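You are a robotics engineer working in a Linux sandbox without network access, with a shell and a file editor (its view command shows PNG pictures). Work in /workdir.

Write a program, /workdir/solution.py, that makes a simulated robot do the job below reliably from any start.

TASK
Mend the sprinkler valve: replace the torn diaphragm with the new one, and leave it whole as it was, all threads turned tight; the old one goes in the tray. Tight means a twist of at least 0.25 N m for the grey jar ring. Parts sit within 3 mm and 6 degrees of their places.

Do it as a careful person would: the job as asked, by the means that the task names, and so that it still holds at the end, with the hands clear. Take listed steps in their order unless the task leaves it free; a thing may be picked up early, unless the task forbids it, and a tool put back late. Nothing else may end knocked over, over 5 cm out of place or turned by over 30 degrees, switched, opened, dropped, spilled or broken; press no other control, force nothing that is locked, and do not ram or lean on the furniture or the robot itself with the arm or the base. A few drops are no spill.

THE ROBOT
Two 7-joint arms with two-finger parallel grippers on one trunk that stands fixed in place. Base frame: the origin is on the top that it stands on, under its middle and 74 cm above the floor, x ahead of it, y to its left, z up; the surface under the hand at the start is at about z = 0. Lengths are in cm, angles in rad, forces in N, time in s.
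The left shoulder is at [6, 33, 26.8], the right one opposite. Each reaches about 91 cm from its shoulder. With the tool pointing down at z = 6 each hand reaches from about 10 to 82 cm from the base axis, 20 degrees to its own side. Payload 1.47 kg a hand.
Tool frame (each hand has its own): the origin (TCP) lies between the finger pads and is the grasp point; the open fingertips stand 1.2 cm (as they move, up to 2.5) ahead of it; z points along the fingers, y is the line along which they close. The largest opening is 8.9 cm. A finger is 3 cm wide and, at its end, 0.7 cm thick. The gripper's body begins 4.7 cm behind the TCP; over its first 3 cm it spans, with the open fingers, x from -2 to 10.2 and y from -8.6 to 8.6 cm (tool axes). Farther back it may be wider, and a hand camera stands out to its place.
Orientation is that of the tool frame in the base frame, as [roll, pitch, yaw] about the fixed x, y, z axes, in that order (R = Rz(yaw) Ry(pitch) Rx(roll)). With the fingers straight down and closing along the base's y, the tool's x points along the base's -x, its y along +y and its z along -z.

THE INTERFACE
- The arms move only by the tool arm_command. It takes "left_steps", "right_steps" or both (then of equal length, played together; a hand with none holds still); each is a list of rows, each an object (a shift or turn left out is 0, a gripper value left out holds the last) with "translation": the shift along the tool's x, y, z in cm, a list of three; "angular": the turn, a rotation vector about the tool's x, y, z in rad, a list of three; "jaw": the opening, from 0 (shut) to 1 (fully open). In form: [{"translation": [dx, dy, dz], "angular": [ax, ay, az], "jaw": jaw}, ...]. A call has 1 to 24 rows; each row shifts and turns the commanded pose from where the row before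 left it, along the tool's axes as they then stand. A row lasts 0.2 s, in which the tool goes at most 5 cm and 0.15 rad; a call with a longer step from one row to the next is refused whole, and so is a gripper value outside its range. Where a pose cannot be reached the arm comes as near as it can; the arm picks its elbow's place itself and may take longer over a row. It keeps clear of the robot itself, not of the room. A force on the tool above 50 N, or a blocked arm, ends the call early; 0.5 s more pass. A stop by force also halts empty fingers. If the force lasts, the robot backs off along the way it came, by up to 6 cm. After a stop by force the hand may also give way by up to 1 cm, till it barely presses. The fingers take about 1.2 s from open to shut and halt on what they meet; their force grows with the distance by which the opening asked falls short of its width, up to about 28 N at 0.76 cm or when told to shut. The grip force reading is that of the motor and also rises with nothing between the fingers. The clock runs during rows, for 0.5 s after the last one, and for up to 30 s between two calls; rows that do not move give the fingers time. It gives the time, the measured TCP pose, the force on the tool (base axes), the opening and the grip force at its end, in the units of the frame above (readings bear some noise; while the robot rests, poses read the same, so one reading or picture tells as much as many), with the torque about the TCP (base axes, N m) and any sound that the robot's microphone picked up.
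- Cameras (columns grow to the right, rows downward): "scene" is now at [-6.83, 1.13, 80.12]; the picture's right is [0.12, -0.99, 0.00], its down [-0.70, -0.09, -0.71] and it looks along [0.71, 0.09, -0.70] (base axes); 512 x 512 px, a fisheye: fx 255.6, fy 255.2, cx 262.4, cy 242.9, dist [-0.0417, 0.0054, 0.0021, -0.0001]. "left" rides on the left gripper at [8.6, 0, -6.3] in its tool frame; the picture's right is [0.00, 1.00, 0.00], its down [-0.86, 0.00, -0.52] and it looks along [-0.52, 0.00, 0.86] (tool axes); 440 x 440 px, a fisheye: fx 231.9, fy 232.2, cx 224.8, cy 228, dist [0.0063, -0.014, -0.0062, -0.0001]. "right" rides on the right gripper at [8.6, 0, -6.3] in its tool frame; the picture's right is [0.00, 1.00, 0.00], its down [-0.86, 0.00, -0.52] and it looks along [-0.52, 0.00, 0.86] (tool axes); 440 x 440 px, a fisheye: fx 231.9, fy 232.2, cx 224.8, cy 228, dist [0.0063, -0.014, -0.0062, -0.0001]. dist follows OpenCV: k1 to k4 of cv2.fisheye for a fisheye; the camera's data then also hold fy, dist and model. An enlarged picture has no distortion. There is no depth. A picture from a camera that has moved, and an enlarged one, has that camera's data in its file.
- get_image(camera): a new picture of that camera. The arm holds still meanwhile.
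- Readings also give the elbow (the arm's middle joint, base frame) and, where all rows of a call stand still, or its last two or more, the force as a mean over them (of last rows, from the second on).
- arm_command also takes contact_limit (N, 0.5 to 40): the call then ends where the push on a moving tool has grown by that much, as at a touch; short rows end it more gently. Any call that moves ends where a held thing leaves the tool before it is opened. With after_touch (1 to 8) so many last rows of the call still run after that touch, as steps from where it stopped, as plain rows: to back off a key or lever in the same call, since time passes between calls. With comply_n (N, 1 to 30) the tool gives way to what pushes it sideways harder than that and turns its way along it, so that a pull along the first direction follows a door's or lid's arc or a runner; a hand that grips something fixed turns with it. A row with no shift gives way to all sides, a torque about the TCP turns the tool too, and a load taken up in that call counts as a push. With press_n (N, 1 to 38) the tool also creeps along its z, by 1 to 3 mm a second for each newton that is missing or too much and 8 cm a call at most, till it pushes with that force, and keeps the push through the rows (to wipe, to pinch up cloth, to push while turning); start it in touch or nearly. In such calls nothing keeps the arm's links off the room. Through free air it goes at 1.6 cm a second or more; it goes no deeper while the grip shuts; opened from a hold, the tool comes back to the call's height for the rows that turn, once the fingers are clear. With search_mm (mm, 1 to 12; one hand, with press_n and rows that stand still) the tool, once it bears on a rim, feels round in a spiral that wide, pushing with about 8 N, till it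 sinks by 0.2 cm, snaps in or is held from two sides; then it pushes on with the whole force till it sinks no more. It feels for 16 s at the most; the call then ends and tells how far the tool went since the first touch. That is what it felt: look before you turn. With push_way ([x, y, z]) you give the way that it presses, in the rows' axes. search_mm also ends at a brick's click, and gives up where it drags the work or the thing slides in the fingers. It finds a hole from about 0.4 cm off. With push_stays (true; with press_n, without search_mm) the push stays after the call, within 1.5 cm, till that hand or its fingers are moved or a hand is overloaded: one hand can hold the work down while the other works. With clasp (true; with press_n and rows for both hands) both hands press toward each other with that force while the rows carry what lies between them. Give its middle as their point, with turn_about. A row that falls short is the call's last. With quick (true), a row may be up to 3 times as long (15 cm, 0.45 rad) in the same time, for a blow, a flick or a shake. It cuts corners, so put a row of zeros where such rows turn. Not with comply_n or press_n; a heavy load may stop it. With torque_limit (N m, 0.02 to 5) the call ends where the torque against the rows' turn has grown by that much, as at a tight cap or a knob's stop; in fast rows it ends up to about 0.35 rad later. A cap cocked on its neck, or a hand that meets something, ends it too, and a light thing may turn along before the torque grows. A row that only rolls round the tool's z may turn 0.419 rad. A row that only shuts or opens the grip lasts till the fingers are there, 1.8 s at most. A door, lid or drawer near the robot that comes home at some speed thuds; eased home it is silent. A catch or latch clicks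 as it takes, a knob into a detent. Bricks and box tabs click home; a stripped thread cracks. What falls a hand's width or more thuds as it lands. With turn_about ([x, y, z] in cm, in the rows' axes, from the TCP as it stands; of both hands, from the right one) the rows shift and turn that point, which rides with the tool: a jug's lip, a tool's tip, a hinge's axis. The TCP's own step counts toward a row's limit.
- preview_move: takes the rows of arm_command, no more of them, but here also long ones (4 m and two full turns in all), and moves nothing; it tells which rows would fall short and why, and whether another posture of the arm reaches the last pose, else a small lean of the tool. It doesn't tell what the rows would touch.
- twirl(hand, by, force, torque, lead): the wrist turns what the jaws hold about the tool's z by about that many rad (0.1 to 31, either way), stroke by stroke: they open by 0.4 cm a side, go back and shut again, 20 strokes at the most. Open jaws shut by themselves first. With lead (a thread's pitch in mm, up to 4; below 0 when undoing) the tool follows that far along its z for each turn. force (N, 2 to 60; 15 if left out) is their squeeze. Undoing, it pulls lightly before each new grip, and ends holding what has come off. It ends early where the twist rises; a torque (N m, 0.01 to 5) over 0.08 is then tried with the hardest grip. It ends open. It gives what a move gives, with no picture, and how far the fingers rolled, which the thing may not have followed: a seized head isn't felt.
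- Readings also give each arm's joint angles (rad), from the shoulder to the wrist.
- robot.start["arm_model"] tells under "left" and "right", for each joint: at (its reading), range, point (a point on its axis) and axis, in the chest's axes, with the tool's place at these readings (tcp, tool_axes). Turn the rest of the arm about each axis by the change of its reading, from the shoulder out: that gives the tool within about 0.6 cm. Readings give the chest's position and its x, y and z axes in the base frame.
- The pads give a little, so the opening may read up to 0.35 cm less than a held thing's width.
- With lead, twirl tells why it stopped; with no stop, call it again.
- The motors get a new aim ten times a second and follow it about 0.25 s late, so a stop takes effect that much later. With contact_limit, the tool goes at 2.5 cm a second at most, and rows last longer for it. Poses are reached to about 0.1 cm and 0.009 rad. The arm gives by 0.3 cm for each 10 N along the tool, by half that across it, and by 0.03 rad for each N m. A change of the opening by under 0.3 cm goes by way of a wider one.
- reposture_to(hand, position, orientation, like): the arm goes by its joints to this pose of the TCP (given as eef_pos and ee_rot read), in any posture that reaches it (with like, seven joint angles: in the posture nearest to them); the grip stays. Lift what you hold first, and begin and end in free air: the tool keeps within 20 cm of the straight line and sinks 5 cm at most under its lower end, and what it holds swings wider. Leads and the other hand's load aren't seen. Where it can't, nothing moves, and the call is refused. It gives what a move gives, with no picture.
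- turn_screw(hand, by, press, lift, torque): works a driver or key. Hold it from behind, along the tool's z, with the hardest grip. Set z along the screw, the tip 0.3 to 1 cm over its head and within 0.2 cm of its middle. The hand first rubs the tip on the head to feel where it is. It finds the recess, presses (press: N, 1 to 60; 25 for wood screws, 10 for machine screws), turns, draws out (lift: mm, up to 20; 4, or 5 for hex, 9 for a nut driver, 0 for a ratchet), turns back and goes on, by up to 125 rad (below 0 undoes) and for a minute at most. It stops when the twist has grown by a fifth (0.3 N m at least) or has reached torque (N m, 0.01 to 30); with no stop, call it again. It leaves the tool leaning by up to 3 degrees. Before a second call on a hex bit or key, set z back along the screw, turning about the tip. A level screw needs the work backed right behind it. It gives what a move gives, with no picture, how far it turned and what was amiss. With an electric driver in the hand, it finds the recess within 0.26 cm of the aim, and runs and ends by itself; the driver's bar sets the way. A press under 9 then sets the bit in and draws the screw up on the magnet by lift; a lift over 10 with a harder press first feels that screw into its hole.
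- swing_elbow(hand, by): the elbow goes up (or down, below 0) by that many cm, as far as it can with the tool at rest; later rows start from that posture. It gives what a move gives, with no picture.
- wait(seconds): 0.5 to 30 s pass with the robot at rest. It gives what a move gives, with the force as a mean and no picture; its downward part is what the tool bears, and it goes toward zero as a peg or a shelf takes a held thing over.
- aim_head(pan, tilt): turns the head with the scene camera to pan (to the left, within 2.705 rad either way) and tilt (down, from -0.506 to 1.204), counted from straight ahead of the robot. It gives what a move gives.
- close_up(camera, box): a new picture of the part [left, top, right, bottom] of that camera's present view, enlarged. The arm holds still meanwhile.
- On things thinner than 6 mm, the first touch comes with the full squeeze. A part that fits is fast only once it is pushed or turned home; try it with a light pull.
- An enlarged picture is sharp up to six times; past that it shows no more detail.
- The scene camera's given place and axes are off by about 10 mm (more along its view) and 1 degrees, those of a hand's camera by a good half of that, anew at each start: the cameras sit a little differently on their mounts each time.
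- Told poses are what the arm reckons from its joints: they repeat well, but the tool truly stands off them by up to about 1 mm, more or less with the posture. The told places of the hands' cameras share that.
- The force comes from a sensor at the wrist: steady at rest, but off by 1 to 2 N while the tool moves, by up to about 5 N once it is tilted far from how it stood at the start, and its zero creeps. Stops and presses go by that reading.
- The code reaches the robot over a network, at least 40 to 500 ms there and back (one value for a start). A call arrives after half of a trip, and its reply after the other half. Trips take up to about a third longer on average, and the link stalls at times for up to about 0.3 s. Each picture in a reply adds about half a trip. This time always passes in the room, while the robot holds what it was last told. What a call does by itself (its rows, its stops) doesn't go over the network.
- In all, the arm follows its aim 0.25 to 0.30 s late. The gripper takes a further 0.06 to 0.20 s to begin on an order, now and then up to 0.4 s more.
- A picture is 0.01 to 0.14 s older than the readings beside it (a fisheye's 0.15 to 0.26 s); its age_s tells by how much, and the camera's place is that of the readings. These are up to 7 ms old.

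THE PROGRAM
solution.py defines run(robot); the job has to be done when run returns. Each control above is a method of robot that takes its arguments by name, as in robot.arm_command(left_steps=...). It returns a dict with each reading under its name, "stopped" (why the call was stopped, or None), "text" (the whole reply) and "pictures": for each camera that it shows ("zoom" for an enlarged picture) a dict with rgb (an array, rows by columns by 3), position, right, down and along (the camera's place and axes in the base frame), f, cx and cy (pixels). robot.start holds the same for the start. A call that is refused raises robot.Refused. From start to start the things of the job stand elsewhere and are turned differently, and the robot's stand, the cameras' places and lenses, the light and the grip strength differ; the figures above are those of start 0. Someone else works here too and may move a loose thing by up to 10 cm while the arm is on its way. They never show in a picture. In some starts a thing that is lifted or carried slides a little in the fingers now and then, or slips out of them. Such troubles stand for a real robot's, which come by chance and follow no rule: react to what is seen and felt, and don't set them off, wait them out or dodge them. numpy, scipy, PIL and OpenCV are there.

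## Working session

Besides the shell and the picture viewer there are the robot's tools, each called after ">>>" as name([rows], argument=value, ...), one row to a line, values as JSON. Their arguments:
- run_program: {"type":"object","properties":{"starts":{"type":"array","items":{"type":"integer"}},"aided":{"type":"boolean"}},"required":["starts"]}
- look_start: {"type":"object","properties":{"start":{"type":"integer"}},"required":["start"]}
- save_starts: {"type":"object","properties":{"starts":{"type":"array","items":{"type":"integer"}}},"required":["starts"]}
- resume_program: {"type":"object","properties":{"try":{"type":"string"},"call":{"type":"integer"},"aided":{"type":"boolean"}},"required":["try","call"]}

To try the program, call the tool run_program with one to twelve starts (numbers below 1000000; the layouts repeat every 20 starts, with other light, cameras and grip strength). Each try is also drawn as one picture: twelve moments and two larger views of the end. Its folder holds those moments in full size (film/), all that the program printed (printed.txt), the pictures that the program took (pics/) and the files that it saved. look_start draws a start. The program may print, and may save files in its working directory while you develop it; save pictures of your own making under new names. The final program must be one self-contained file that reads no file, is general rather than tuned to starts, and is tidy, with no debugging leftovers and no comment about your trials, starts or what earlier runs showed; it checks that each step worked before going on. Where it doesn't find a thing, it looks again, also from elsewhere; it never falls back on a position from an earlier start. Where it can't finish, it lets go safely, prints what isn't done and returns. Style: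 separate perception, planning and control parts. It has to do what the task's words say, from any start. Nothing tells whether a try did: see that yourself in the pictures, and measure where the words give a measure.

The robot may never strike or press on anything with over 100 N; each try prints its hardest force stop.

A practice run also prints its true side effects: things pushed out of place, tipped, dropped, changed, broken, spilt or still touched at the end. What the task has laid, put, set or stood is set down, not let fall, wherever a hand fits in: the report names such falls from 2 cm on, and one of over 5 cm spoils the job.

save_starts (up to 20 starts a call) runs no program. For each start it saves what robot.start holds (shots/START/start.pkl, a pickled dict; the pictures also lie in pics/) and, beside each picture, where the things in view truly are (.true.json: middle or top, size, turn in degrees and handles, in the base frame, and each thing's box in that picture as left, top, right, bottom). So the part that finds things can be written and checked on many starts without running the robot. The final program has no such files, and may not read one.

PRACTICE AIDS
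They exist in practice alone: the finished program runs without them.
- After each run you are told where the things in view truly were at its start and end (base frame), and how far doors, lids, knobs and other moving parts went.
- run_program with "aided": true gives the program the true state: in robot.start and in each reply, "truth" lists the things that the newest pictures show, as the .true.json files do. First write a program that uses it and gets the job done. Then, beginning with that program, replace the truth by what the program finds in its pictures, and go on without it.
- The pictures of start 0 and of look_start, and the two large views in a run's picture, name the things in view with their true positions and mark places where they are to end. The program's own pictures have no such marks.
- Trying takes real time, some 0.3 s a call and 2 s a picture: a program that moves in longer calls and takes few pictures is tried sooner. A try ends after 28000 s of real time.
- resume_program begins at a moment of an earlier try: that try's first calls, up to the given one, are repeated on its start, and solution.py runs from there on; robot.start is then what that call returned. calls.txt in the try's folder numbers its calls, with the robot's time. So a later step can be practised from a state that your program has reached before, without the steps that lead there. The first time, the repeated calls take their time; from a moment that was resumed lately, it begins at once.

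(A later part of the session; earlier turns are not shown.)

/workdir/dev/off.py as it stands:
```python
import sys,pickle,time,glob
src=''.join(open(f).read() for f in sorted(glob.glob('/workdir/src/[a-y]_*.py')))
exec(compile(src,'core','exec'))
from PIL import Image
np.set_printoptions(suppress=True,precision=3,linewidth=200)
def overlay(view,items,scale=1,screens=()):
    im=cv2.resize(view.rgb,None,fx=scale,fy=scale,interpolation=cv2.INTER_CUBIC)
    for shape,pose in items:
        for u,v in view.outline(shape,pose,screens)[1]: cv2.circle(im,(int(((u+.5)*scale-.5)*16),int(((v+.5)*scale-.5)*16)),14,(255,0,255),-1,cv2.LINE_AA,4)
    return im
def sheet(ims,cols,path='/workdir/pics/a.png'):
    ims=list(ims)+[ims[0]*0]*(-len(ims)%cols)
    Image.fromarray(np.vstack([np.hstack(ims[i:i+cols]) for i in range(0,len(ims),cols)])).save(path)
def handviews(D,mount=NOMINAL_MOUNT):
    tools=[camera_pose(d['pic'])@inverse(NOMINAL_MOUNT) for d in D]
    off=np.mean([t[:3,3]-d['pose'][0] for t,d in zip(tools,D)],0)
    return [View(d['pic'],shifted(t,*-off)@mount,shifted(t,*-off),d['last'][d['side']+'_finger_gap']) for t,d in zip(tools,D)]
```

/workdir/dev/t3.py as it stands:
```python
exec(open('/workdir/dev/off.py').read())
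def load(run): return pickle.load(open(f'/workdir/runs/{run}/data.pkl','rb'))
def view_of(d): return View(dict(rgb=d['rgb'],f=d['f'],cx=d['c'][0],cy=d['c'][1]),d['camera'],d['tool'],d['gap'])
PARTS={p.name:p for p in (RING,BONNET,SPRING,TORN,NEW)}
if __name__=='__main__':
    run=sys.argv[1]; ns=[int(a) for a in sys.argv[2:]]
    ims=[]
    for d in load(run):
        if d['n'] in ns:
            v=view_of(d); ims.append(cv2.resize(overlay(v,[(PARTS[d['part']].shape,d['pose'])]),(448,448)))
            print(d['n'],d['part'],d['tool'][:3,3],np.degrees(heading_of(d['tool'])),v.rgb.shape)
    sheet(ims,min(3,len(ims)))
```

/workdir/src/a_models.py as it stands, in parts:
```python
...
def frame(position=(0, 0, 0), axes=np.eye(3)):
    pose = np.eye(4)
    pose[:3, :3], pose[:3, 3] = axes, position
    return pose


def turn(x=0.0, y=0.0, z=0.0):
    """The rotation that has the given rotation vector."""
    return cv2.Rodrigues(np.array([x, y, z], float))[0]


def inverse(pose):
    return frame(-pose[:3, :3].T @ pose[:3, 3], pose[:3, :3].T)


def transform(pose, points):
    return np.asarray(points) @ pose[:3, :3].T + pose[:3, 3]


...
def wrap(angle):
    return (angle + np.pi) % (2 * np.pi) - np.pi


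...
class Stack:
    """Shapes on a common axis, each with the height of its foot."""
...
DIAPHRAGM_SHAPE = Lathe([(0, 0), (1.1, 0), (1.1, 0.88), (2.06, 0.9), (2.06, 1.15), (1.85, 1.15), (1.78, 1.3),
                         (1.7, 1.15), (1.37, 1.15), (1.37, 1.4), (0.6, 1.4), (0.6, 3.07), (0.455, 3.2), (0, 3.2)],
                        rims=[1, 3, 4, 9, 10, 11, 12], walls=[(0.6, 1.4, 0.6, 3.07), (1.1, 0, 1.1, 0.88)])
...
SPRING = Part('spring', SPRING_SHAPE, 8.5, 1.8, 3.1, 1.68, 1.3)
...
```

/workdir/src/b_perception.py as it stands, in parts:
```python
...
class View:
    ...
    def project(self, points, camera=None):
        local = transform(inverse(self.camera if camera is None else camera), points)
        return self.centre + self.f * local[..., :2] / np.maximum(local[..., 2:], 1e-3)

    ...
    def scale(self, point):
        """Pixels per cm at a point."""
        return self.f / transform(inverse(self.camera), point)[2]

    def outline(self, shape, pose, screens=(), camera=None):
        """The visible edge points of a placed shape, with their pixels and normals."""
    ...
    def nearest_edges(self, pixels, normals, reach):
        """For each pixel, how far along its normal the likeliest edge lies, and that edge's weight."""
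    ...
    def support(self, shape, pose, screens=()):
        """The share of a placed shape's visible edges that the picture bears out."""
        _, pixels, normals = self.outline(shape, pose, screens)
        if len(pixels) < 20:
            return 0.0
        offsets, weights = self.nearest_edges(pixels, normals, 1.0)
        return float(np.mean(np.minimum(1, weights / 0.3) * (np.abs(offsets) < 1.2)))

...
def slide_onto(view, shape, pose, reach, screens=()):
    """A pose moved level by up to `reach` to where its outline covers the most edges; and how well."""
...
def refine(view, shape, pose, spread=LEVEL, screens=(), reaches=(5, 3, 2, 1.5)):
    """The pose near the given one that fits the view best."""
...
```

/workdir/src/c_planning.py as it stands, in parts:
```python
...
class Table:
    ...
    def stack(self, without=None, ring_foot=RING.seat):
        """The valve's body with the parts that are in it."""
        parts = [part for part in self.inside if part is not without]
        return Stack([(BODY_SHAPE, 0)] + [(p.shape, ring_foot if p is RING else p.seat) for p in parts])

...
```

View /workdir/pics/a.png

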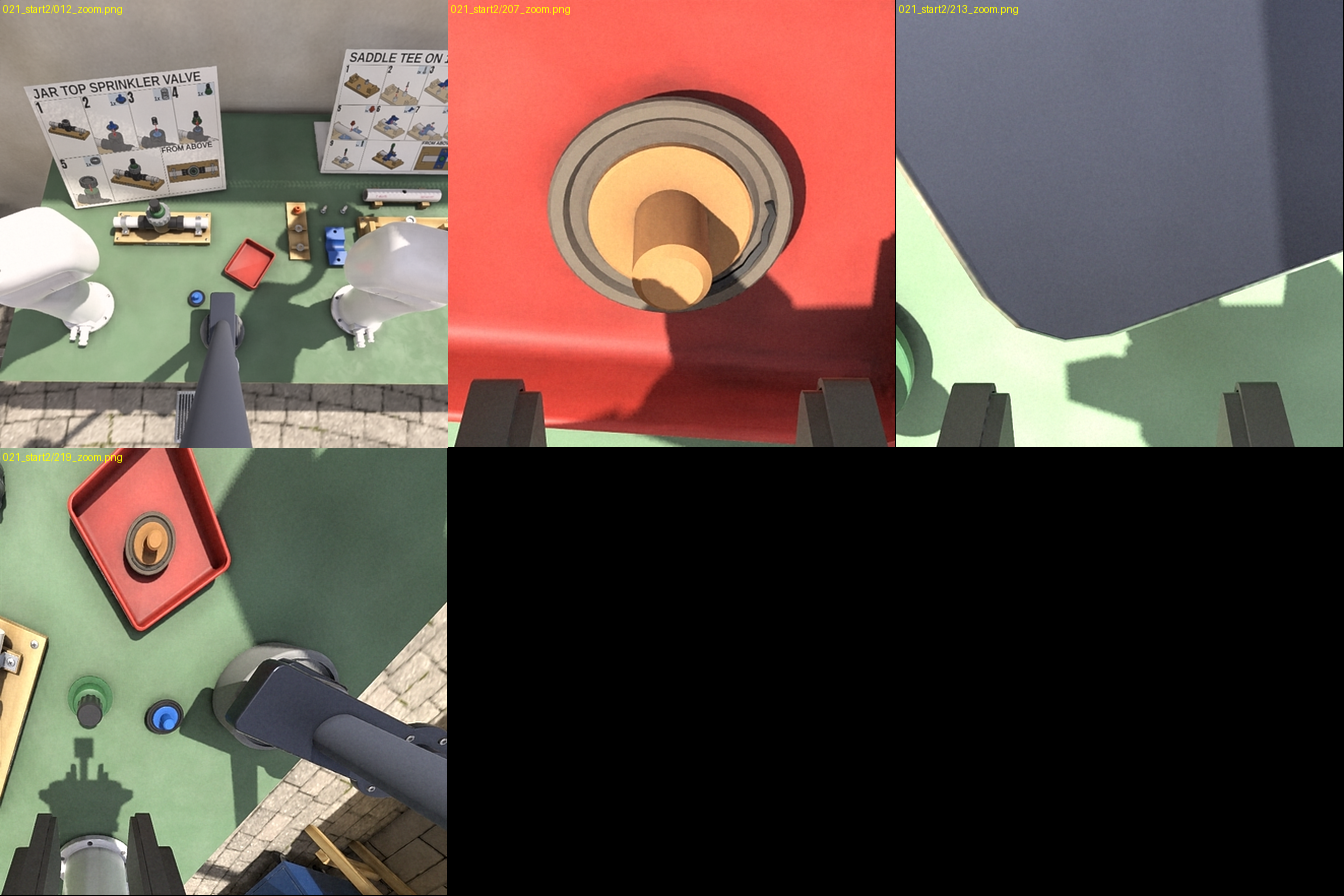

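```bash
cd /workdir && cat > dev/t4.py <<'E'
import json,numpy as np
def cam(f):
    j=json.load(open(f)); return j
a=cam('runs/021_start2/pics/012_zoom.json'); b=cam('runs/021_start2/pics/219_zoom.json'); print(a); print(b)
def ray(j,u,v,size):
    s=size/448
    d=np.array(j['along'])+np.array(j['right'])*(u*s-j['cx'])/j['f']+np.array(j['down'])*(v*s-j['cy'])/j['f']
    return np.array(j['position']),d/np.linalg.norm(d)
def tri(r1,r2):
    A=sum(np.eye(3)-np.outer(d,d) for p,d in (r1,r2)); B=sum((np.eye(3)-np.outer(d,d))@p for p,d in (r1,r2))
    return np.linalg.solve(A,B).round(1)
print(tri(ray(a,211,293,512),ray(b,233,276,440)),tri(ray(a,235,293,512),ray(b,275,211,440)))
print('mast start',tri(ray(a,223,322,512),ray(b,314,284,440)))
for u,v in ((212,265),(260,301),(260,195)):
    p,d=ray(b,u,v,440); print((p-d*p[2]/d[2]).round(1))
E
python dev/t4.py; cat runs/021_start4/printed.txt; tail -8 runs/021_start4/log.txt | cut -c1-250
cat > solution.py <<'E'
def run(robot):
    r=robot.arm_command(left_steps=[{'jaw':0}]); print(r['text'])
    for i in range(3):
        r=robot.wait(seconds=0.5); print(r['left_finger_gap'],r['left_gripper_force'])
E
```

```text
{'position': [-9.77, -0.0, 76.88], 'right': [-0.0013, -1.0, 0.0], 'down': [-0.9282, 0.0012, -0.3721], 'along': [0.3721, -0.0005, -0.9282], 'f': 360.0, 'cx': 258.1, 'cy': 297.2, 'age_s': 0.194}
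{'position': [20.31, -1.39, 30.29], 'right': [-0.9258, -0.3781, -0.0001], 'down': [-0.3232, 0.7912, 0.5192], 'along': [-0.1962, 0.4807, -0.8546], 'f': 265.4, 'cx': 94.3, 'cy': 306.5, 'age_s': 0.232}
[ 8.4  2.6 12.6] [ 8.6 -2.2 12.4]
mast start [ 2.4  0.5 12.4]
[3.1 4.4 0. ]
[-5.4  6.2 -0. ]
[ 3. -4.  0.]
done: find the valve
done: take out the jar ring
done: take out the bonnet
stopped: the spring slipped out of the fingers; not done: take out the spring, take out the torn diaphragm, put in the new diaphragm, put in the spring, put in the bonnet, put in the jar ring, tighten the ring
  #115 t178.2 left {'contact_limit': 2.5} [16.06, 7.11, 5.63] F [-0.4, 0.0, 0.0] gap 2.45  the force on the tool changed by as muc
  #119 sight bonnet OK 0.81 [15.99  7.    0.  ] d [0.05 0.05 0.  ] lean [-0.  0.] free [ 0.02 -0.02  0.07] [-0.07 -0.23] TRUE [16.0, 7.1] foot 0.0 tilt 0
#119 t182.0 take_from_valve spring
  #127 sight spring OK 0.44 [27.44 10.85  8.5 ] d [-0.02 -0.04 -0.  ] lean [ 0. -0.] free [0.04 0.05 0.02] [-0.64 -1.82] TRUE [27.5, 11.0] foot 8.5 tilt 0
#128 t194.4 set_down [37.  18.5  0. ]
  #134 sight spring OK 0.72 [37.24 18.54  6.37] d [ 0.26  0.09 -0.25] lean [-0.88  0.24] TRUE [37.0, 18.6] foot 6.6 tilt 1
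  #136 t206.5 left {'contact_limit': 5} [36.91, 18.56, 5.48] F [-0.2, -0.1, -0.1] gap 1.24  the held thing left the tool; the commanded pose is now the measured one
  !! set_down Dropped the spring slipped out of the fingers
```

>>> resume_program(try="021_start11", call=254, aided=true)

```text
start 11: the program ran to its end; ended at 336 s after 4 calls; force stops 0; side effects: zv bonnet is still touched; picture: runs/022_start11/film.png
truly, at the start (base frame, cm): new diaphragm middle [10.0, 1.4, 1.6], turned 136.0 degrees; green valve bonnet middle [22.5, 6.0, 11.1], turned -90.0 degrees; grey jar ring middle [22.5, 6.0, 8.7], turned -90.0 degrees; scrap tray top [17.6, -17.8, 0.4], turned 20.0 degrees; valve leaflet middle [49.9, -2.3, 13.3], turned -90.0 degrees; orange grommet middle [28.0, -30.0, 1.9], turned -90.0 degrees; tray middle [17.6, -17.8, 1.2], turned 20.0 degrees; saddle washer middle [22.5, -30.0, 1.7], turned -90.0 degrees; washer board middle [22.5, -30.0, 0.8], turned -90.0 degrees
truly, at the end (base frame, cm): new diaphragm middle [22.5, 5.9, 8.7], turned 158.0 degrees; green valve bonnet middle [33.5, 12.5, 2.9], turned -83.0 degrees; grey jar ring middle [33.2, 0.9, 1.0], turned -55.0 degrees; torn diaphragm middle [17.6, -17.9, 2.0], turned -94.0 degrees; scrap tray top [17.6, -17.8, 0.4], turned 20.0 degrees; valve leaflet middle [49.9, -2.3, 13.3], turned -90.0 degrees; saddle leaflet middle [50.9, -59.0, 13.3], turned -90.0 degrees; tray middle [17.6, -17.8, 1.2], turned 20.0 degrees; drilled pipe middle [32.6, -59.0, 2.5], turned -90.0 degrees; pipe rest middle [32.5, -59.0, 1.1], turned -90.0 degrees; saddle bolt middle [28.5, -43.0, 1.5], turned -90.0 degrees; saddle bolt middle [28.5, -37.5, 1.5], turned -90.0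 degrees; orange grommet middle [28.0, -30.0, 1.9], turned -90.0 degrees; saddle washer middle [22.5, -30.0, 1.7], turned -90.0 degrees; washer board middle [22.5, -30.0, 0.8], turned -90.0 degrees
time_s: 333.1
left_eef_pos: [33.5, 12.43, 5.15]
left_ee_rot: [3.14, -0.007, -1.143]
left_force: [0.0, -0.3, 0.3]
left_mean force: [0.12, -0.41, 0.25]
left_wrist_torque: [0.03, 0.0, -0.01]
left_finger_gap: 3.25
left_gripper_force: 27.9
left_joint angles: [0.447, -0.054, 0.197, 2.704, 0.033, 0.487, -0.529]
left_elbow: [8.69, 30.52, 56.3]
right_eef_pos: [40.02, -53.97, 37.46]
right_ee_rot: [3.14, -0.003, -0.546]
right_force: [-0.3, 0.2, 0.0]
right_mean force: [-0.32, 0.06, -0.16]
right_wrist_torque: [-0.05, -0.03, 0.0]
right_finger_gap: 8.87
right_gripper_force: 0.0
right_joint angles: [-0.178, -0.272, -0.312, 1.888, -0.084, 1.51, 0.073]
right_elbow: [2.7, -34.0, 56.39]
left joints allow a turn about the tool's z of: [2.443, -3.491]
chest position: [0.01, -0.0, 26.79]
chest axes: [[1.0, 0.0, 0.0], [0.0, 1.0, 0.0], [0.0, 0.0, 1.0]]
head pan, tilt: [0.0, 1.19]
3.25 27.9
3.25 28.1
3.25 27.6
```

```bash
cd /workdir && cat > dev/t5.py <<'E'
exec(open('/workdir/dev/t3.py').read().split("if __name__")[0])
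ims=[]
for run in ('020_start0','021_start5'):
    for d in load(run):
        if d['part']=='spring':
            v=view_of(d); c=v.project(transform(d['pose'],[0,0,1.1])); r=int(2.0*v.scale(d['pose'][:3,3]))
            im=overlay(v,[(SPRING.shape,d['pose'])],2)
            M=np.float32([[1,0,-(c[0]-r)*2],[0,1,-(c[1]-r)*2]])
            ims.append(cv2.resize(cv2.warpAffine(im,M,(4*r,4*r)),(336,336)))
            t=[t for t in d['truth'] if 'spring' in t['name']]
            print(d['n'],d['pose'][:3,3],np.degrees(np.arctan2(d['pose'][1,0],d['pose'][0,0])).round(),t and (t[0]['centre'],t[0]['yaw'],t[0]['size']),d['gap'])
sheet(ims[:12],4)
E
python dev/t5.py
```

```text
134 [27.604 11.03   8.5  ] -106.0 ([27.5, 11.0, 9.6], -90.0, [1.7, 1.7, 2.2]) 1.68
141 [18.808  9.028  6.392] -80.0 ([18.9, 8.9, 7.6], -78.0, [1.7, 1.7, 2.2]) 1.68
148 [19.165  8.981  0.   ] -96.0 ([19.1, 8.9, 1.1], -78.0, [1.7, 1.7, 2.2]) 3.32
212 [19.207  8.962  0.   ] -129.0 ([19.1, 8.9, 1.1], -78.0, [1.7, 1.7, 2.2]) 3.28
216 [19.165  8.978 -0.   ] -87.0 ([19.1, 8.9, 1.1], -78.0, [1.7, 1.7, 2.2]) 3.28
219 [19.136  8.961 -0.   ] -76.0 ([19.1, 8.9, 1.1], -78.0, [1.7, 1.7, 2.2]) 1.68
224 [27.493 11.171 12.096] -77.0 ([27.5, 11.0, 13.2], -90.0, [1.7, 1.7, 2.2]) 1.68
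228 [27.464 11.167 10.706] -53.0 ([27.6, 10.9, 12.0], -90.0, [1.7, 1.7, 2.2]) 1.68
238 [27.472 11.111 10.406] 176.0 ([27.6, 10.9, 11.8], -91.0, [1.7, 1.7, 2.2]) 1.68
252 [27.841 10.84  10.844] -138.0 ([27.8, 10.8, 12.0], -92.0, [1.7, 1.7, 2.2]) 1.64
269 [27.566 11.193  8.478] -85.0 ([27.6, 11.0, 9.6], -91.0, [1.7, 1.7, 2.2]) 3.24
138 [32.499 21.16   8.5  ] -120.0 ([32.5, 21.1, 9.6], -90.0, [1.7, 1.7, 2.2]) 1.7
145 [41.25  18.226  6.312] 151.0 ([41.1, 18.0, 7.6], 142.0, [1.7, 1.7, 2.2]) 1.7
152 [40.879 17.99  -0.   ] 146.0 ([40.9, 17.9, 1.1], 142.0, [1.7, 1.7, 2.2]) 3.26
227 [40.84  17.989 -0.   ] 129.0 ([40.9, 17.9, 1.1], 142.0, [1.7, 1.7, 2.2]) 3.29
231 [40.945 18.019 -0.   ] 179.0 ([40.9, 17.9, 1.1], 142.0, [1.7, 1.7, 2.2]) 3.29
234 [40.876 18.025 -0.   ] 143.0 ([40.9, 17.9, 1.1], 142.0, [1.7, 1.7, 2.2]) 1.7
239 [32.372 21.099 11.918] -107.0 ([32.6, 20.9, 13.2], -91.0, [1.7, 1.7, 2.2]) 1.7
243 [32.437 21.151 10.717] -110.0 ([32.7, 21.0, 12.0], -91.0, [1.7, 1.7, 2.2]) 1.7
255 [32.553 21.178 10.683] -173.0 ([32.7, 21.0, 11.9], -95.0, [1.7, 1.7, 2.2]) 1.66
272 [32.273 21.187 10.512] 10.0 ([32.5, 21.0, 11.8], -95.0, [1.7, 1.7, 2.2]) 1.66
282 [32.302 21.134  8.476] -41.0 ([32.5, 21.0, 9.6], -97.0, [1.7, 1.7, 2.2]) 3.33
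```

View /workdir/pics/a.png

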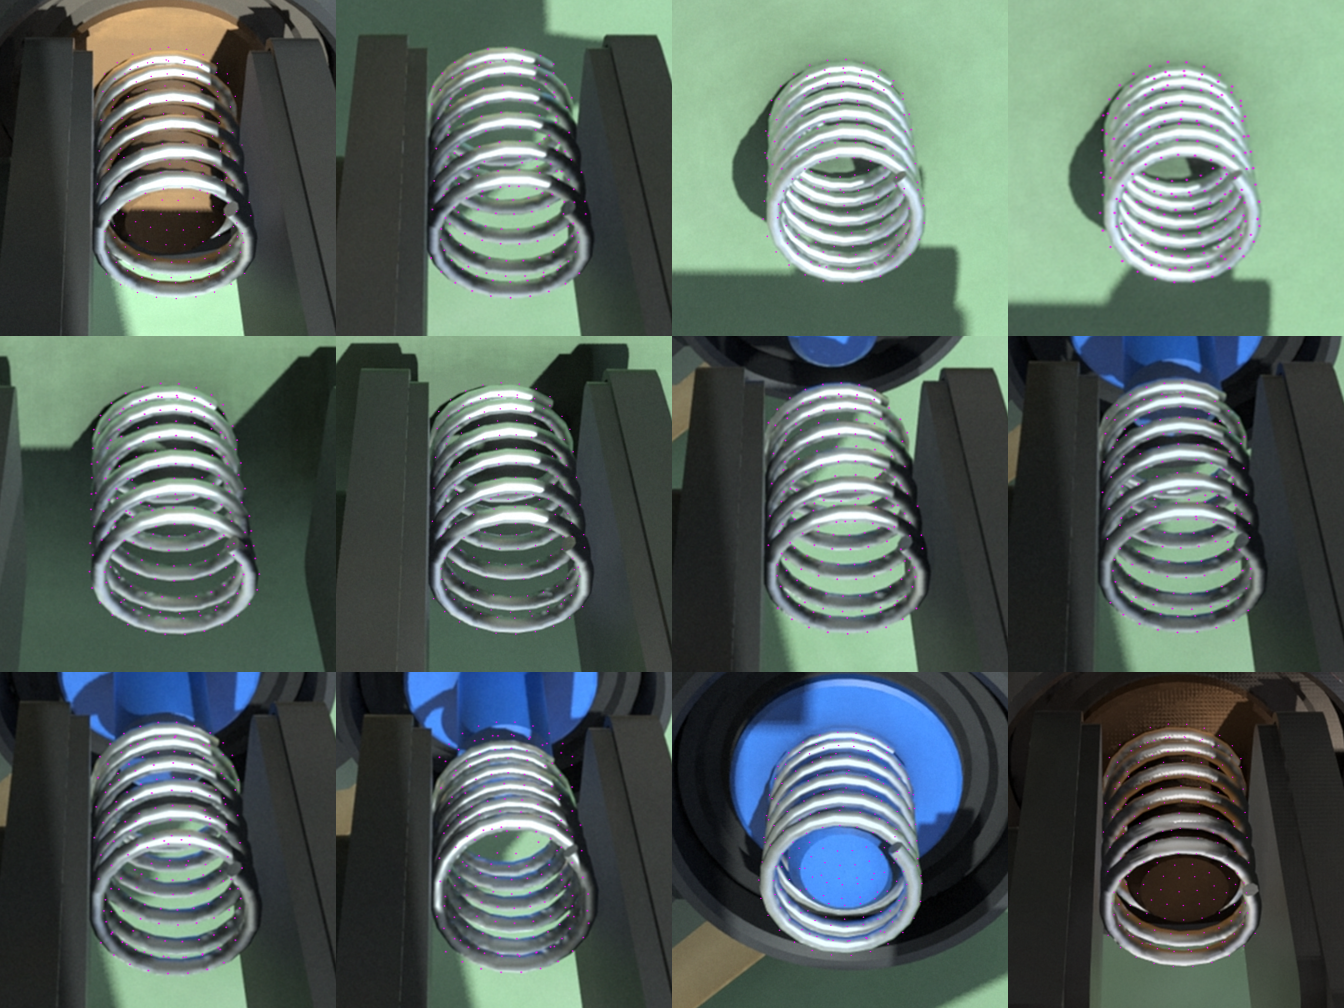

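```bash
cd /workdir && cat > dev/fitcoil.py <<'E'
exec(open('/workdir/dev/t3.py').read().split("if __name__")[0])
import json
VT={0:(27.5,11),1:None}
S=[]
for run in ['020_start0']+[f'021_start{k}' for k in (1,2,4,5,8,11)]:
    D=load(run)
    for d in D:
        if d['part']=='spring':
            t=[t for t in d['truth'] if 'spring' in t['name']]
            if not t or t[0]['tilt']>1: continue
            t=t[0]; V=d['valve'][:3,3]; tv=np.array([round((V[0]-22.5)/5)*5+22.5,round((V[1]-6)/5)*5+6,0])
            pose=frame(np.array(t['centre'])-[0,0,1.1]+V-tv,turn(z=np.radians(t['yaw'])))
            S.append((view_of(d),pose,d))
print(len(S))
class C2(Coil):
    def __init__(s,radius,wire,z0,z1,z2,z3,turns,t1,t2,ph):
        s.wire=wire; s.radius=radius+wire; s.height=2.2
        t=np.linspace(0,turns,150); z=np.interp(t,[0,t1,turns-t2,turns],[z0,z1,z2,z3])
        s.line=np.c_[radius*np.cos(2*np.pi*t+ph),radius*np.sin(2*np.pi*t+ph),z]
        s.tangents=np.gradient(s.line,axis=0); s.tangents/=np.linalg.norm(s.tangents,axis=1,keepdims=True)
def pts(c,eye):
    across=np.cross(c.tangents,eye-c.line); across*=c.wire/np.linalg.norm(across,axis=1,keepdims=True)
    return np.vstack([c.line+across,c.line-across])
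p=np.array([0.77,0.077,0.077,0.254,1.946,2.123,6,1,1,0.])
poses=[s[1] for s in S]
stem=Stack([(DIAPHRAGM_SHAPE,7.1)])
for it,reach in enumerate((5,4,3,3,2,2,2)):
    c=C2(*p); M=[]
    for k,(v,p0,d) in enumerate(S):
        sc=[(stem,d['valve'])]
        poses[k]=refine(v,c,poses[k],[0.05,0.05,0.03,0.005,0.005,0.02],sc,reaches=(reach,)).pose
        pose=poses[k]; eye=transform(inverse(pose),v.camera[:3,3])
        P,px,n=v.outline(c,pose,sc); allp=pts(c,eye)
        idx=[np.argmin(((allp-q)**2).sum(1)) for q in P]
        off,w=v.nearest_edges(px,n,reach); M.append((v,pose,eye,idx,px+off[:,None]*n,n*w[:,None]))
    def res(q):
        c=C2(*q); return np.concatenate([((v.project(transform(pose,pts(c,eye)[idx]))-t)*n).sum(1) for v,pose,eye,idx,t,n in M]+[[100*(q[6]-6),100*q[9]]])
    p=least_squares(res,p,loss='cauchy',f_scale=reach/4,x_scale=0.05).x
    c=C2(*p)
    print(p,np.mean([v.support(c,q,[(stem,d['valve'])]) for (v,_,d),q in zip(S,poses)]).round(3),np.mean([(q-s[1])[:3,3] for q,s in zip(poses,S)],0),np.std([(q-s[1])[:3,3] for q,s in zip(poses,S)],0))
ims=[]
for (v,_,d),q in list(zip(S,poses))[:8]:
    cc=v.project(transform(q,[0,0,1.1])); r=int(1.7*v.scale(q[:3,3]))
    im=overlay(v,[(c,q)],3); ims.append(cv2.resize(cv2.warpAffine(im,np.float32([[1,0,-(cc[0]-r)*3],[0,1,-(cc[1]-r)*3]]),(6*r,6*r)),(448,448),interpolation=cv2.INTER_AREA))
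sheet([ims[k] for k in (0,1,2)],3)
pickle.dump((p,poses),open('/workdir/dev/coil.pkl','wb'))
E
sed -i 's/,14,(255,0,255)/,int(10*scale+6),(255,0,255)/' dev/off.py; time python dev/fitcoil.py
```

```text
44
[ 0.768  0.076  0.082  0.279  1.943  2.122  5.997  1.022  0.992 -0.002] 0.528 [ 0.006  0.012 -0.028] [0.076 0.064 0.1  ]
[ 0.767  0.077  0.072  0.287  1.94   2.128  5.991  1.016  0.98  -0.002] 0.6 [ 0.001  0.012 -0.042] [0.09  0.082 0.122]
[0.766 0.078 0.068 0.29  1.936 2.128 5.984 1.014 0.975 0.001] 0.634 [-0.002  0.013 -0.048] [0.092 0.085 0.123]
[0.766 0.079 0.067 0.292 1.936 2.127 5.984 1.016 0.971 0.001] 0.645 [-0.002  0.014 -0.052] [0.097 0.091 0.13 ]
[0.766 0.08  0.067 0.292 1.936 2.127 5.983 1.013 0.969 0.001] 0.65 [-0.004  0.014 -0.053] [0.097 0.091 0.131]
[0.765 0.08  0.067 0.288 1.935 2.127 5.983 1.004 0.969 0.001] 0.658 [-0.001  0.016 -0.048] [0.097 0.088 0.132]
[0.765 0.081 0.068 0.289 1.934 2.127 5.984 1.006 0.973 0.001] 0.67 [-0.001  0.015 -0.05 ] [0.097 0.086 0.132]
real	0m9.640s
user	0m11.631s
sys	0m0.277s
```

View /workdir/pics/a.png

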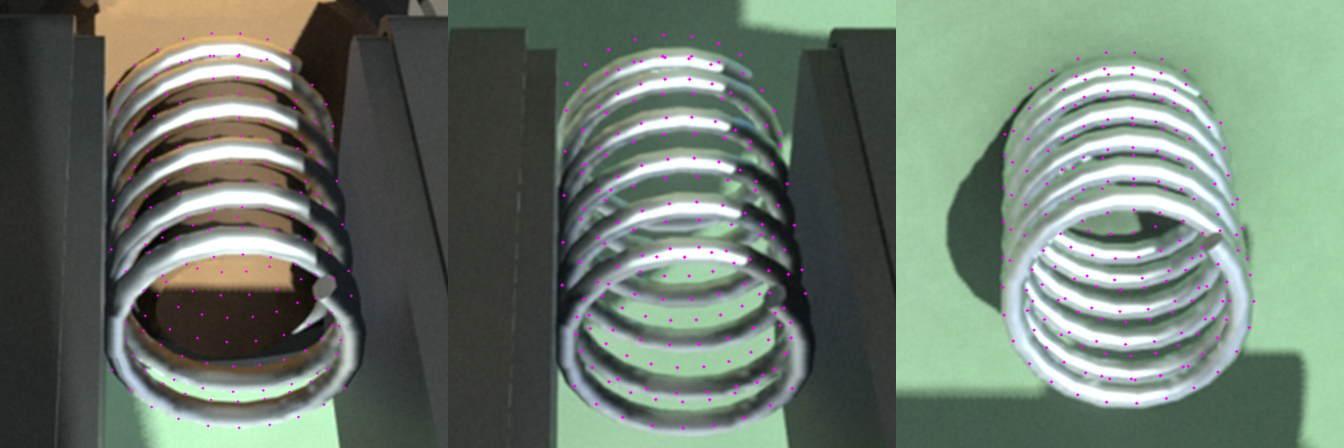

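```bash
cd /workdir && cat > dev/unw.py <<'E'
exec(open('/workdir/dev/fitcoil.py').read().split("class C2")[0])
ims=[]
for k in (0,2,4,5,11,16,17,20):
    v,pose,d=S[k]
    eye=transform(inverse(pose),v.camera[:3,3]); a0=np.arctan2(eye[1],eye[0])
    th=a0+np.linspace(-np.pi,np.pi,600); z=np.linspace(2.7,-0.3,300)
    P=np.stack([0.77*np.cos(th)[None]+0*z[:,None],0.77*np.sin(th)[None]+0*z[:,None],z[:,None]+0*th[None]],-1)
    im=cv2.remap(v.rgb,v.project(transform(pose,P)).astype(np.float32),None,cv2.INTER_CUBIC)
    t=np.linspace(0,6,150); zz=np.interp(t,[0,1,5,6],[0.077,0.254,1.946,2.123])
    for a,b in zip(t,zz): cv2.circle(im,(int((wrap(2*np.pi*a-a0)+np.pi)/2/np.pi*599),int((2.7-b)*100)),1,(255,0,255),-1)
    cv2.putText(im,f"{d['n']} {d['gap']} z{pose[2,3]:.1f}",(5,15),0,0.5,(255,255,0)); ims.append(im)
sheet(ims,2)
E
python dev/unw.py
```

```text
44
```

View /workdir/pics/a.png

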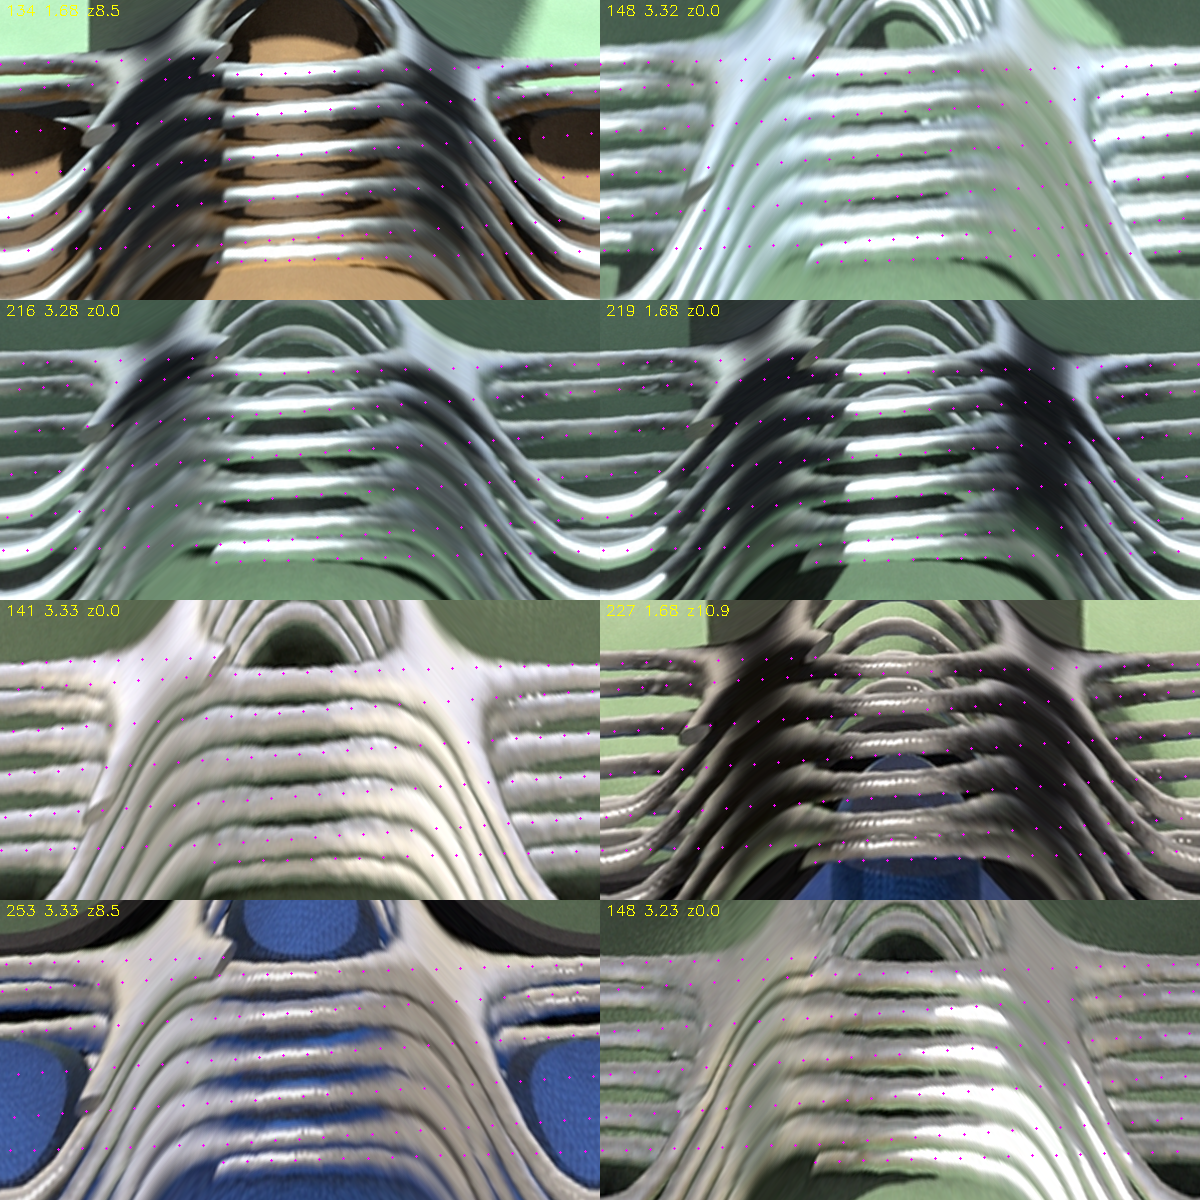

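```bash
cd /workdir && grep -v "contact_limit': 5" runs/021_start5/log.txt | cut -c1-215 | sed -n 5,90p
```

```text
#37 t49.5 unscrew_ring
#95 t152.0 set_down [33.5  0.5  0. ]
  #101 sight jar ring OK 0.63 [33.59  0.46  6.47] d [-0.01 -0.01  0.06] lean [ 0.92 -0.64] TRUE [33.7, 0.4] foot 6.4 tilt 0
  #104 t166.1 left {'contact_limit': 2.5} [33.59, 0.5, 2.44] F [-0.3, -0.3, 0.2] gap 5.77  the force on the tool changed by as muc
  #108 sight jar ring OK 0.71 [33.6   0.59  0.  ] d [0.02 0.01 0.  ] lean [ 0. -0.] free [-0.02  0.02 -0.02] [ 0.57 -0.5 ] TRUE [33.7, 0.5] foot 0.0 tilt 0
#108 t169.8 take_from_valve bonnet
  #116 sight bonnet OK 0.9 [32.46 21.06  8.35] d [ 0.01 -0.05  0.  ] lean [-0. -0.] free [0.01 0.   0.01] [ 0.03 -0.11] TRUE [32.5, 21.0] foot 8.3 tilt 0
#117 t182.9 set_down [21.  11.5  0. ]
  #123 sight bonnet OK 0.83 [20.93 11.52  6.51] d [-0.01 -0.    0.01] lean [ 0.28 -0.06] TRUE [21.0, 11.4] foot 6.4 tilt 0
  #126 t195.1 left {'contact_limit': 2.5} [20.87, 11.48, 5.58] F [-0.8, 0.3, 0.5] gap 2.44  the force on the tool changed by as muc
  #130 sight bonnet OK 0.76 [20.91 11.53  0.  ] d [-0.03  0.05  0.  ] lean [-0.  0.] free [ 0.03 -0.04  0.11] [ 0.04 -0.05] TRUE [21.0, 11.4] foot 0.0 tilt 0
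#130 t198.8 take_from_valve spring
  #138 sight spring OK 0.48 [32.5  21.16  8.5 ] d [0.04 0.05 0.  ] lean [ 0. -0.] free [-0.06  0.04 -0.08] [ 0.15 -0.5 ] TRUE [32.5, 21.1] foot 8.5 tilt 0
#139 t211.3 set_down [41. 18.  0.]
  #145 sight spring OK 0.71 [41.25 18.23  6.31] d [ 0.25  0.16 -0.23] lean [-1.22 -0.62] TRUE [41.1, 18.0] foot 6.5 tilt 0
  #148 t226.2 left {'contact_limit': 2.5} [40.95, 17.88, 3.0] F [-0.4, 0.4, 0.3] gap 1.7  the force on the tool changed by as muc
  #152 sight spring OK 0.59 [40.88 17.99 -0.  ] d [-0.19 -0.1  -0.  ] lean [-0. -0.] free [ 0.08  0.06 -0.15] [-0.15 -0.77] TRUE [40.9, 17.9] foot 0.0 tilt 0
#152 t229.9 take_from_valve torn diaphragm
  #160 sight torn diaphragm OK 0.68 [32.37 21.15  7.1 ] d [-0.08  0.03  0.  ] lean [0. 0.] free [ 0.15 -0.02  0.18] [ 0.26 -0.69] TRUE [32.5, 21.0] foot 7.1 tilt 0
#161 t244.7 find_tray
    [19.5 -2.5]
#166 t250.6 set_down [19.5 -2.5  0.4]
  #171 sight torn diaphragm NO 0.52 [19.36 -2.78  6.82] d [-0.21 -0.17 -0.28] lean [1.2  1.21] TRUE [19.6, -2.7] foot 6.6 tilt 0
  #173 t262.4 left {'contact_limit': 2.5} [19.54, -2.79, 5.29] F [-0.9, 0.0, 0.6] gap 1.15  the force on the tool changed by as muc
#174 t263.6 find_tray
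    [19.5 -2.5]
#179 t269.4 set_down [19.5 -2.5  0.4]
  #184 sight torn diaphragm OK 0.64 [19.45 -2.43  6.24] d [-0.07  0.05 -0.65] lean [4.11 1.63] TRUE [19.5, -2.6] foot 6.4 tilt 1
  #187 t282.5 left {'contact_limit': 2.5} [19.23, -2.77, 5.3] F [-0.6, 0.3, 1.0] gap 1.15  the force on the tool changed by as muc
  #191 sight torn diaphragm OK 0.78 [19.6  -2.45  0.4 ] d [ 0.01 -0.05  0.  ] lean [-0. -0.] free [-0.01 -0.01  0.03] [-0.06 -0.23] TRUE [19.7, -2.6] foot 0.4 tilt 0
#191 t286.4 pick_up new diaphragm
  #198 sight new diaphragm OK 0.75 [39.57 10.76  0.  ] d [0.43 0.   0.  ] lean [ 0. -0.] free [ 0.01 -0.03  0.06] [ 0.05 -0.05] TRUE [39.7, 10.6] foot 0.0 tilt 0
  #202 sight new diaphragm OK 0.63 [39.52 10.77  0.  ] d [-0.05  0.02  0.  ] lean [ 0. -0.] free [ 0.04 -0.1   0.12] [0.29 0.1 ] TRUE [39.7, 10.6] foot 0.0 tilt 0
  #205 sight new diaphragm NO 0.46 [39.52 10.77  0.  ] d [-0.   -0.01  0.  ] lean [ 0. -0.] free [ 0.05 -0.06  0.15] [ 0.47 -0.9 ] TRUE [39.7, 10.6] foot 0.0 tilt 0
#205 t303.1 insert
  #210 sight new diaphragm OK 0.74 [32.54 21.01 10.79] d [ 0.11 -0.03  0.1 ] lean [ 0.52 -0.06] TRUE [32.6, 20.9] foot 10.7 tilt 0
  #214 sight new diaphragm OK 0.74 [32.43 21.13  8.51] d [-0.03  0.05  0.03] lean [ 0.2  -0.11] TRUE [32.5, 21.0] foot 8.4 tilt 0
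#215 t313.9 line_up [32.45 21.11  7.1 ]
    err [-0.03  0.02] z 8.51
  #217 t318.1 left {'contact_limit': 2.5} [32.39, 21.0, 11.38] F [-0.5, 0.0, 0.8] gap 1.18  the force on the tool changed by as muc
  #221 sight new diaphragm OK 0.78 [32.49 21.06  7.16] d [ 0.03 -0.06  0.06] lean [-0.2   0.13] TRUE [32.5, 21.0] foot 7.1 tilt 0
#221 t321.6 pick_up spring
  #227 sight spring OK 0.69 [40.84 17.99 -0.  ] d [-0.04 -0.   -0.  ] lean [-0. -0.] free [-0.16 -0.08  0.4 ] [-1.69 -1.23] TRUE [40.9, 17.9] foot 0.0 tilt 0
  #231 sight spring OK 0.61 [40.94 18.02 -0.  ] d [ 0.11  0.03 -0.  ] lean [-0. -0.] free [ 0.11  0.08 -0.1 ] [-1.62 -1.17] TRUE [40.9, 17.9] foot 0.0 tilt 0
  #234 sight spring OK 0.59 [40.88 18.02 -0.  ] d [-0.07  0.01 -0.  ] lean [-0. -0.] free [ 0.05  0.04 -0.05] [-0.55 -0.38] TRUE [40.9, 17.9] foot 0.0 tilt 0
#234 t339.7 insert
  #239 sight spring OK 0.76 [32.37 21.1  11.92] d [-0.12  0.05 -0.11] lean [ 0.86 -0.16] TRUE [32.6, 20.9] foot 12.1 tilt 0
  #243 sight spring OK 0.68 [32.44 21.15 10.72] d [-0.06  0.03 -0.05] lean [ 0.54 -0.46] TRUE [32.7, 21.0] foot 10.9 tilt 0
#244 t352.6 line_up [32.45 21.11  8.5 ]
    err [-0.01  0.03] z 10.73
  #250 t360.4 left {'contact_limit': 2.5} [32.75, 20.92, 13.16] F [0.0, 0.1, 0.4] gap 1.7  the force on the tool changed by as muc
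  #251 t363.0 left {'press_n': 6, 'comply_n': 1} [32.86, 20.82, 12.89] F [-1.4, -0.5, 5.7] gap 1.66 
  #255 sight spring OK 0.61 [32.55 21.18 10.68] d [ 0.24 -0.03  0.16] lean [ 1.19 -0.94] TRUE [32.7, 21.0] foot 10.6 tilt 13
#256 t367.3 line_up [32.45 21.11  8.5 ]
    err [-0.04 -0.  ] z 10.51
  #267 t381.3 left {'contact_limit': 2.5} [32.39, 20.98, 12.22] F [0.9, 0.1, 0.0] gap 1.66  the force on the tool changed by as muc
  #268 t383.9 left {'press_n': 6, 'comply_n': 1} [32.44, 20.96, 11.95] F [0.4, -1.0, 4.9] gap 1.66 
  #272 sight spring OK 0.57 [32.27 21.19 10.51] d [-0.16  0.03 -0.04] lean [0.05 0.18] TRUE [32.5, 21.0] foot 10.5 tilt 9
#273 t388.4 line_up [32.45 21.11  8.5 ]
    err [0.01 0.01] z 10.6
  #277 t395.2 left {'contact_limit': 2.5} [32.53, 20.97, 11.98] F [-0.5, 0.6, 1.2] gap 1.66  the force on the tool changed by as muc
  #278 t398.6 left {'press_n': 6, 'search_mm': 3} [32.47, 20.97, 11.3] F [-0.3, -0.2, 1.0] gap 1.66  it sank and bears again, or is held from two sides; the commanded pose is now the measured one the left tool went 
  #282 sight spring OK 0.61 [32.3  21.13  8.48] d [-0.15  0.02 -0.02] lean [ 1.45 -0.46] TRUE [32.5, 21.0] foot 8.5 tilt 0
#282 t402.1 pick_up bonnet
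  #288 sight bonnet OK 0.79 [20.9  11.53  0.  ] d [-0.01 -0.    0.  ] lean [-0.  0.] free [ 0.02 -0.02  0.06] [ 0.02 -0.05] TRUE [21.0, 11.4] foot 0.0 tilt 0
  #292 sight bonnet OK 0.68 [20.92 11.51  0.  ] d [ 0.02 -0.02  0.  ] lean [-0.  0.] free [ 0.03 -0.04  0.07] [-0.02  0.02] TRUE [21.0, 11.4] foot 0.0 tilt 0
  #295 sight bonnet OK 0.62 [20.98 11.54  0.  ] d [0.06 0.03 0.  ] lean [-0.  0.] free [ 0.03 -0.03  0.1 ] [ 0.02 -0.08] TRUE [21.0, 11.4] foot 0.0 tilt 0
#295 t416.8 insert
  #300 sight bonnet OK 0.85 [32.45 21.1  12.55] d [-0.01 -0.01  0.08] lean [-0.05  0.09] TRUE [32.5, 21.0] foot 12.5 tilt 0
  #304 sight bonnet OK 0.89 [32.55 21.13  9.55] d [0.04 0.   0.01] lean [-0.08  0.11] TRUE [32.6, 21.0] foot 9.5 tilt 0
#305 t428.0 line_up [32.45 21.11  8.35]
    err [0.01 0.03] z 9.53
  #307 t432.1 left {'contact_limit': 2.5} [32.49, 21.01, 13.72] F [-0.4, 0.2, 0.4] gap 2.44  the force on the tool changed by as muc
  #311 sight bonnet OK 0.86 [32.5  21.12  8.36] d [0.04 0.01 0.01] lean [-0.06 -0.01] TRUE [32.5, 21.0] foot 8.3 tilt 0
#311 t435.5 pick_up jar ring
  #317 sight jar ring OK 0.83 [33.6   0.58  0.  ] d [-0.   -0.01 -0.  ] lean [ 0. -0.] free [-0.03  0.03 -0.06] [ 0.51 -0.35] TRUE [33.7, 0.5] foot 0.0 tilt 0
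  #321 sight jar ring OK 0.57 [33.59  0.58  0.  ] d [-0.01 -0.01  0.  ] lean [ 0. -0.] free [-0.01  0.01  0.04] [ 0.54 -0.52] TRUE [33.7, 0.5] foot 0.0 tilt 0
  #324 sight jar ring OK 0.58 [33.66  0.63  0.  ] d [0.07 0.06 0.  ] lean [0. 0.] free [-0.01  0.01  0.05] [ 0.54 -0.6 ] TRUE [33.8, 0.5] foot 0.0 tilt 0
#324 t451.7 insert
  #329 sight jar ring OK 0.67 [32.34 21.13 15.91] d [-0.02  0.01  0.01] lean [ 0.89 -0.45] TRUE [32.4, 21.0] foot 15.9 tilt 0
  #333 sight jar ring OK 0.66 [32.42 21.15 10.07] d [-0.01  0.02  0.02] lean [-0.44  0.02] TRUE [32.5, 21.0] foot 9.9 tilt 1
#334 t465.2 line_up [32.45 21.11  8.45]
    err [0.04 0.02] z 10.03
  #345 t479.1 left {'contact_limit': 2.5} [32.45, 21.04, 11.25] F [-0.3, 0.1, 0.1] gap 5.77  the force on the tool changed by as muc
  #346 t481.7 left {'press_n': 6, 'comply_n': 1} [32.37, 21.03, 10.91] F [0.3, -1.8, 4.2] gap 5.77 
  #350 sight jar ring OK 0.67 [32.47 21.09  8.54] d [ 0.02 -0.02  0.09] lean [-0.28 -0.14] TRUE [32.5, 21.0] foot 8.5 tilt 0
```

```bash
cd /workdir && cat > dev/fitcoil2.py <<'E'
exec(open('/workdir/dev/fitcoil.py').read().split("p=np.array([0.77")[0])
p=np.array([0.755,0.077,0.1,0.29,1.92,2.10,6,1,1,0.])
poses=[s[1] for s in S]
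stem=Stack([(DIAPHRAGM_SHAPE,7.1)])
for it,reach in enumerate((4,3,3,2,2,2,2,1.5)):
    c=C2(*p); M=[]
    for k,(v,p0,d) in enumerate(S):
        sc=[(stem,d['valve'])]
        if it%2==0: poses[k]=slide_onto(v,c,p0,0.12,sc)[0]
        poses[k]=refine(v,c,poses[k],[0.05,0.05,1e-4,1e-5,1e-5,1e-4],sc,reaches=(reach,)).pose
        pose=poses[k]; eye=transform(inverse(pose),v.camera[:3,3])
        P,px,n=v.outline(c,pose,sc); allp=pts(c,eye)
        idx=[np.argmin(((allp-q)**2).sum(1)) for q in P]
        off,w=v.nearest_edges(px,n,reach); M.append((v,pose,eye,idx,px+off[:,None]*n,n*w[:,None]))
    def res(q):
        c=C2(*q); return np.concatenate([((v.project(transform(pose,pts(c,eye)[idx]))-t)*n).sum(1) for v,pose,eye,idx,t,n in M]+[[100*(q[6]-6),100*q[9]]])
    p=least_squares(res,p,loss='cauchy',f_scale=reach/4,x_scale=0.05).x
    c=C2(*p)
    loc=np.array([v.tool[:3,:3].T@(q-s)[:3,3] for q,(v,s,_) in zip(poses,S)])
    print(p,np.mean([v.support(c,q,[(stem,d['valve'])]) for (v,_,d),q in zip(S,poses)]).round(3),loc.mean(0),loc.std(0))
ims=[]
for (v,_,d),q in list(zip(S,poses))[:8]:
    cc=v.project(transform(q,[0,0,1.1])); r=int(1.7*v.scale(q[:3,3]))
    im=overlay(v,[(c,q)],3); ims.append(cv2.resize(cv2.warpAffine(im,np.float32([[1,0,-(cc[0]-r)*3],[0,1,-(cc[1]-r)*3]]),(6*r,6*r)),(448,448),interpolation=cv2.INTER_AREA))
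sheet([ims[k] for k in (0,1,2,4,5,6)],3)
pickle.dump((p,poses),open('/workdir/dev/coil.pkl','wb'))
E
time python dev/fitcoil2.py
```

```text
44
[ 0.758  0.078  0.095  0.309  1.916  2.109  5.994  1.023  0.991 -0.005] 0.683 [-0.033  0.002 -0.   ] [0.042 0.032 0.001]
[0.758 0.079 0.092 0.316 1.914 2.112 5.993 1.035 0.992 0.   ] 0.701 [-0.034  0.002 -0.   ] [0.043 0.032 0.001]
[0.758 0.079 0.091 0.321 1.916 2.112 5.993 1.045 0.988 0.001] 0.691 [-0.03   0.003 -0.   ] [0.042 0.031 0.001]
[0.758 0.08  0.09  0.32  1.917 2.112 5.994 1.041 0.984 0.001] 0.703 [-0.03   0.004 -0.   ] [0.043 0.031 0.001]
[0.758 0.08  0.091 0.322 1.917 2.112 5.994 1.044 0.985 0.   ] 0.7 [-0.03   0.002 -0.   ] [0.042 0.032 0.001]
[0.758 0.08  0.092 0.322 1.917 2.112 5.995 1.046 0.986 0.   ] 0.706 [-0.031  0.003 -0.   ] [0.043 0.032 0.001]
[0.758 0.08  0.093 0.321 1.917 2.112 5.995 1.041 0.986 0.001] 0.702 [-0.029  0.003 -0.   ] [0.042 0.031 0.001]
[0.758 0.08  0.093 0.322 1.917 2.113 5.995 1.042 0.986 0.   ] 0.708 [-0.03   0.004 -0.   ] [0.043 0.03  0.001]
real	0m14.948s
user	0m15.705s
sys	0m1.638s
```

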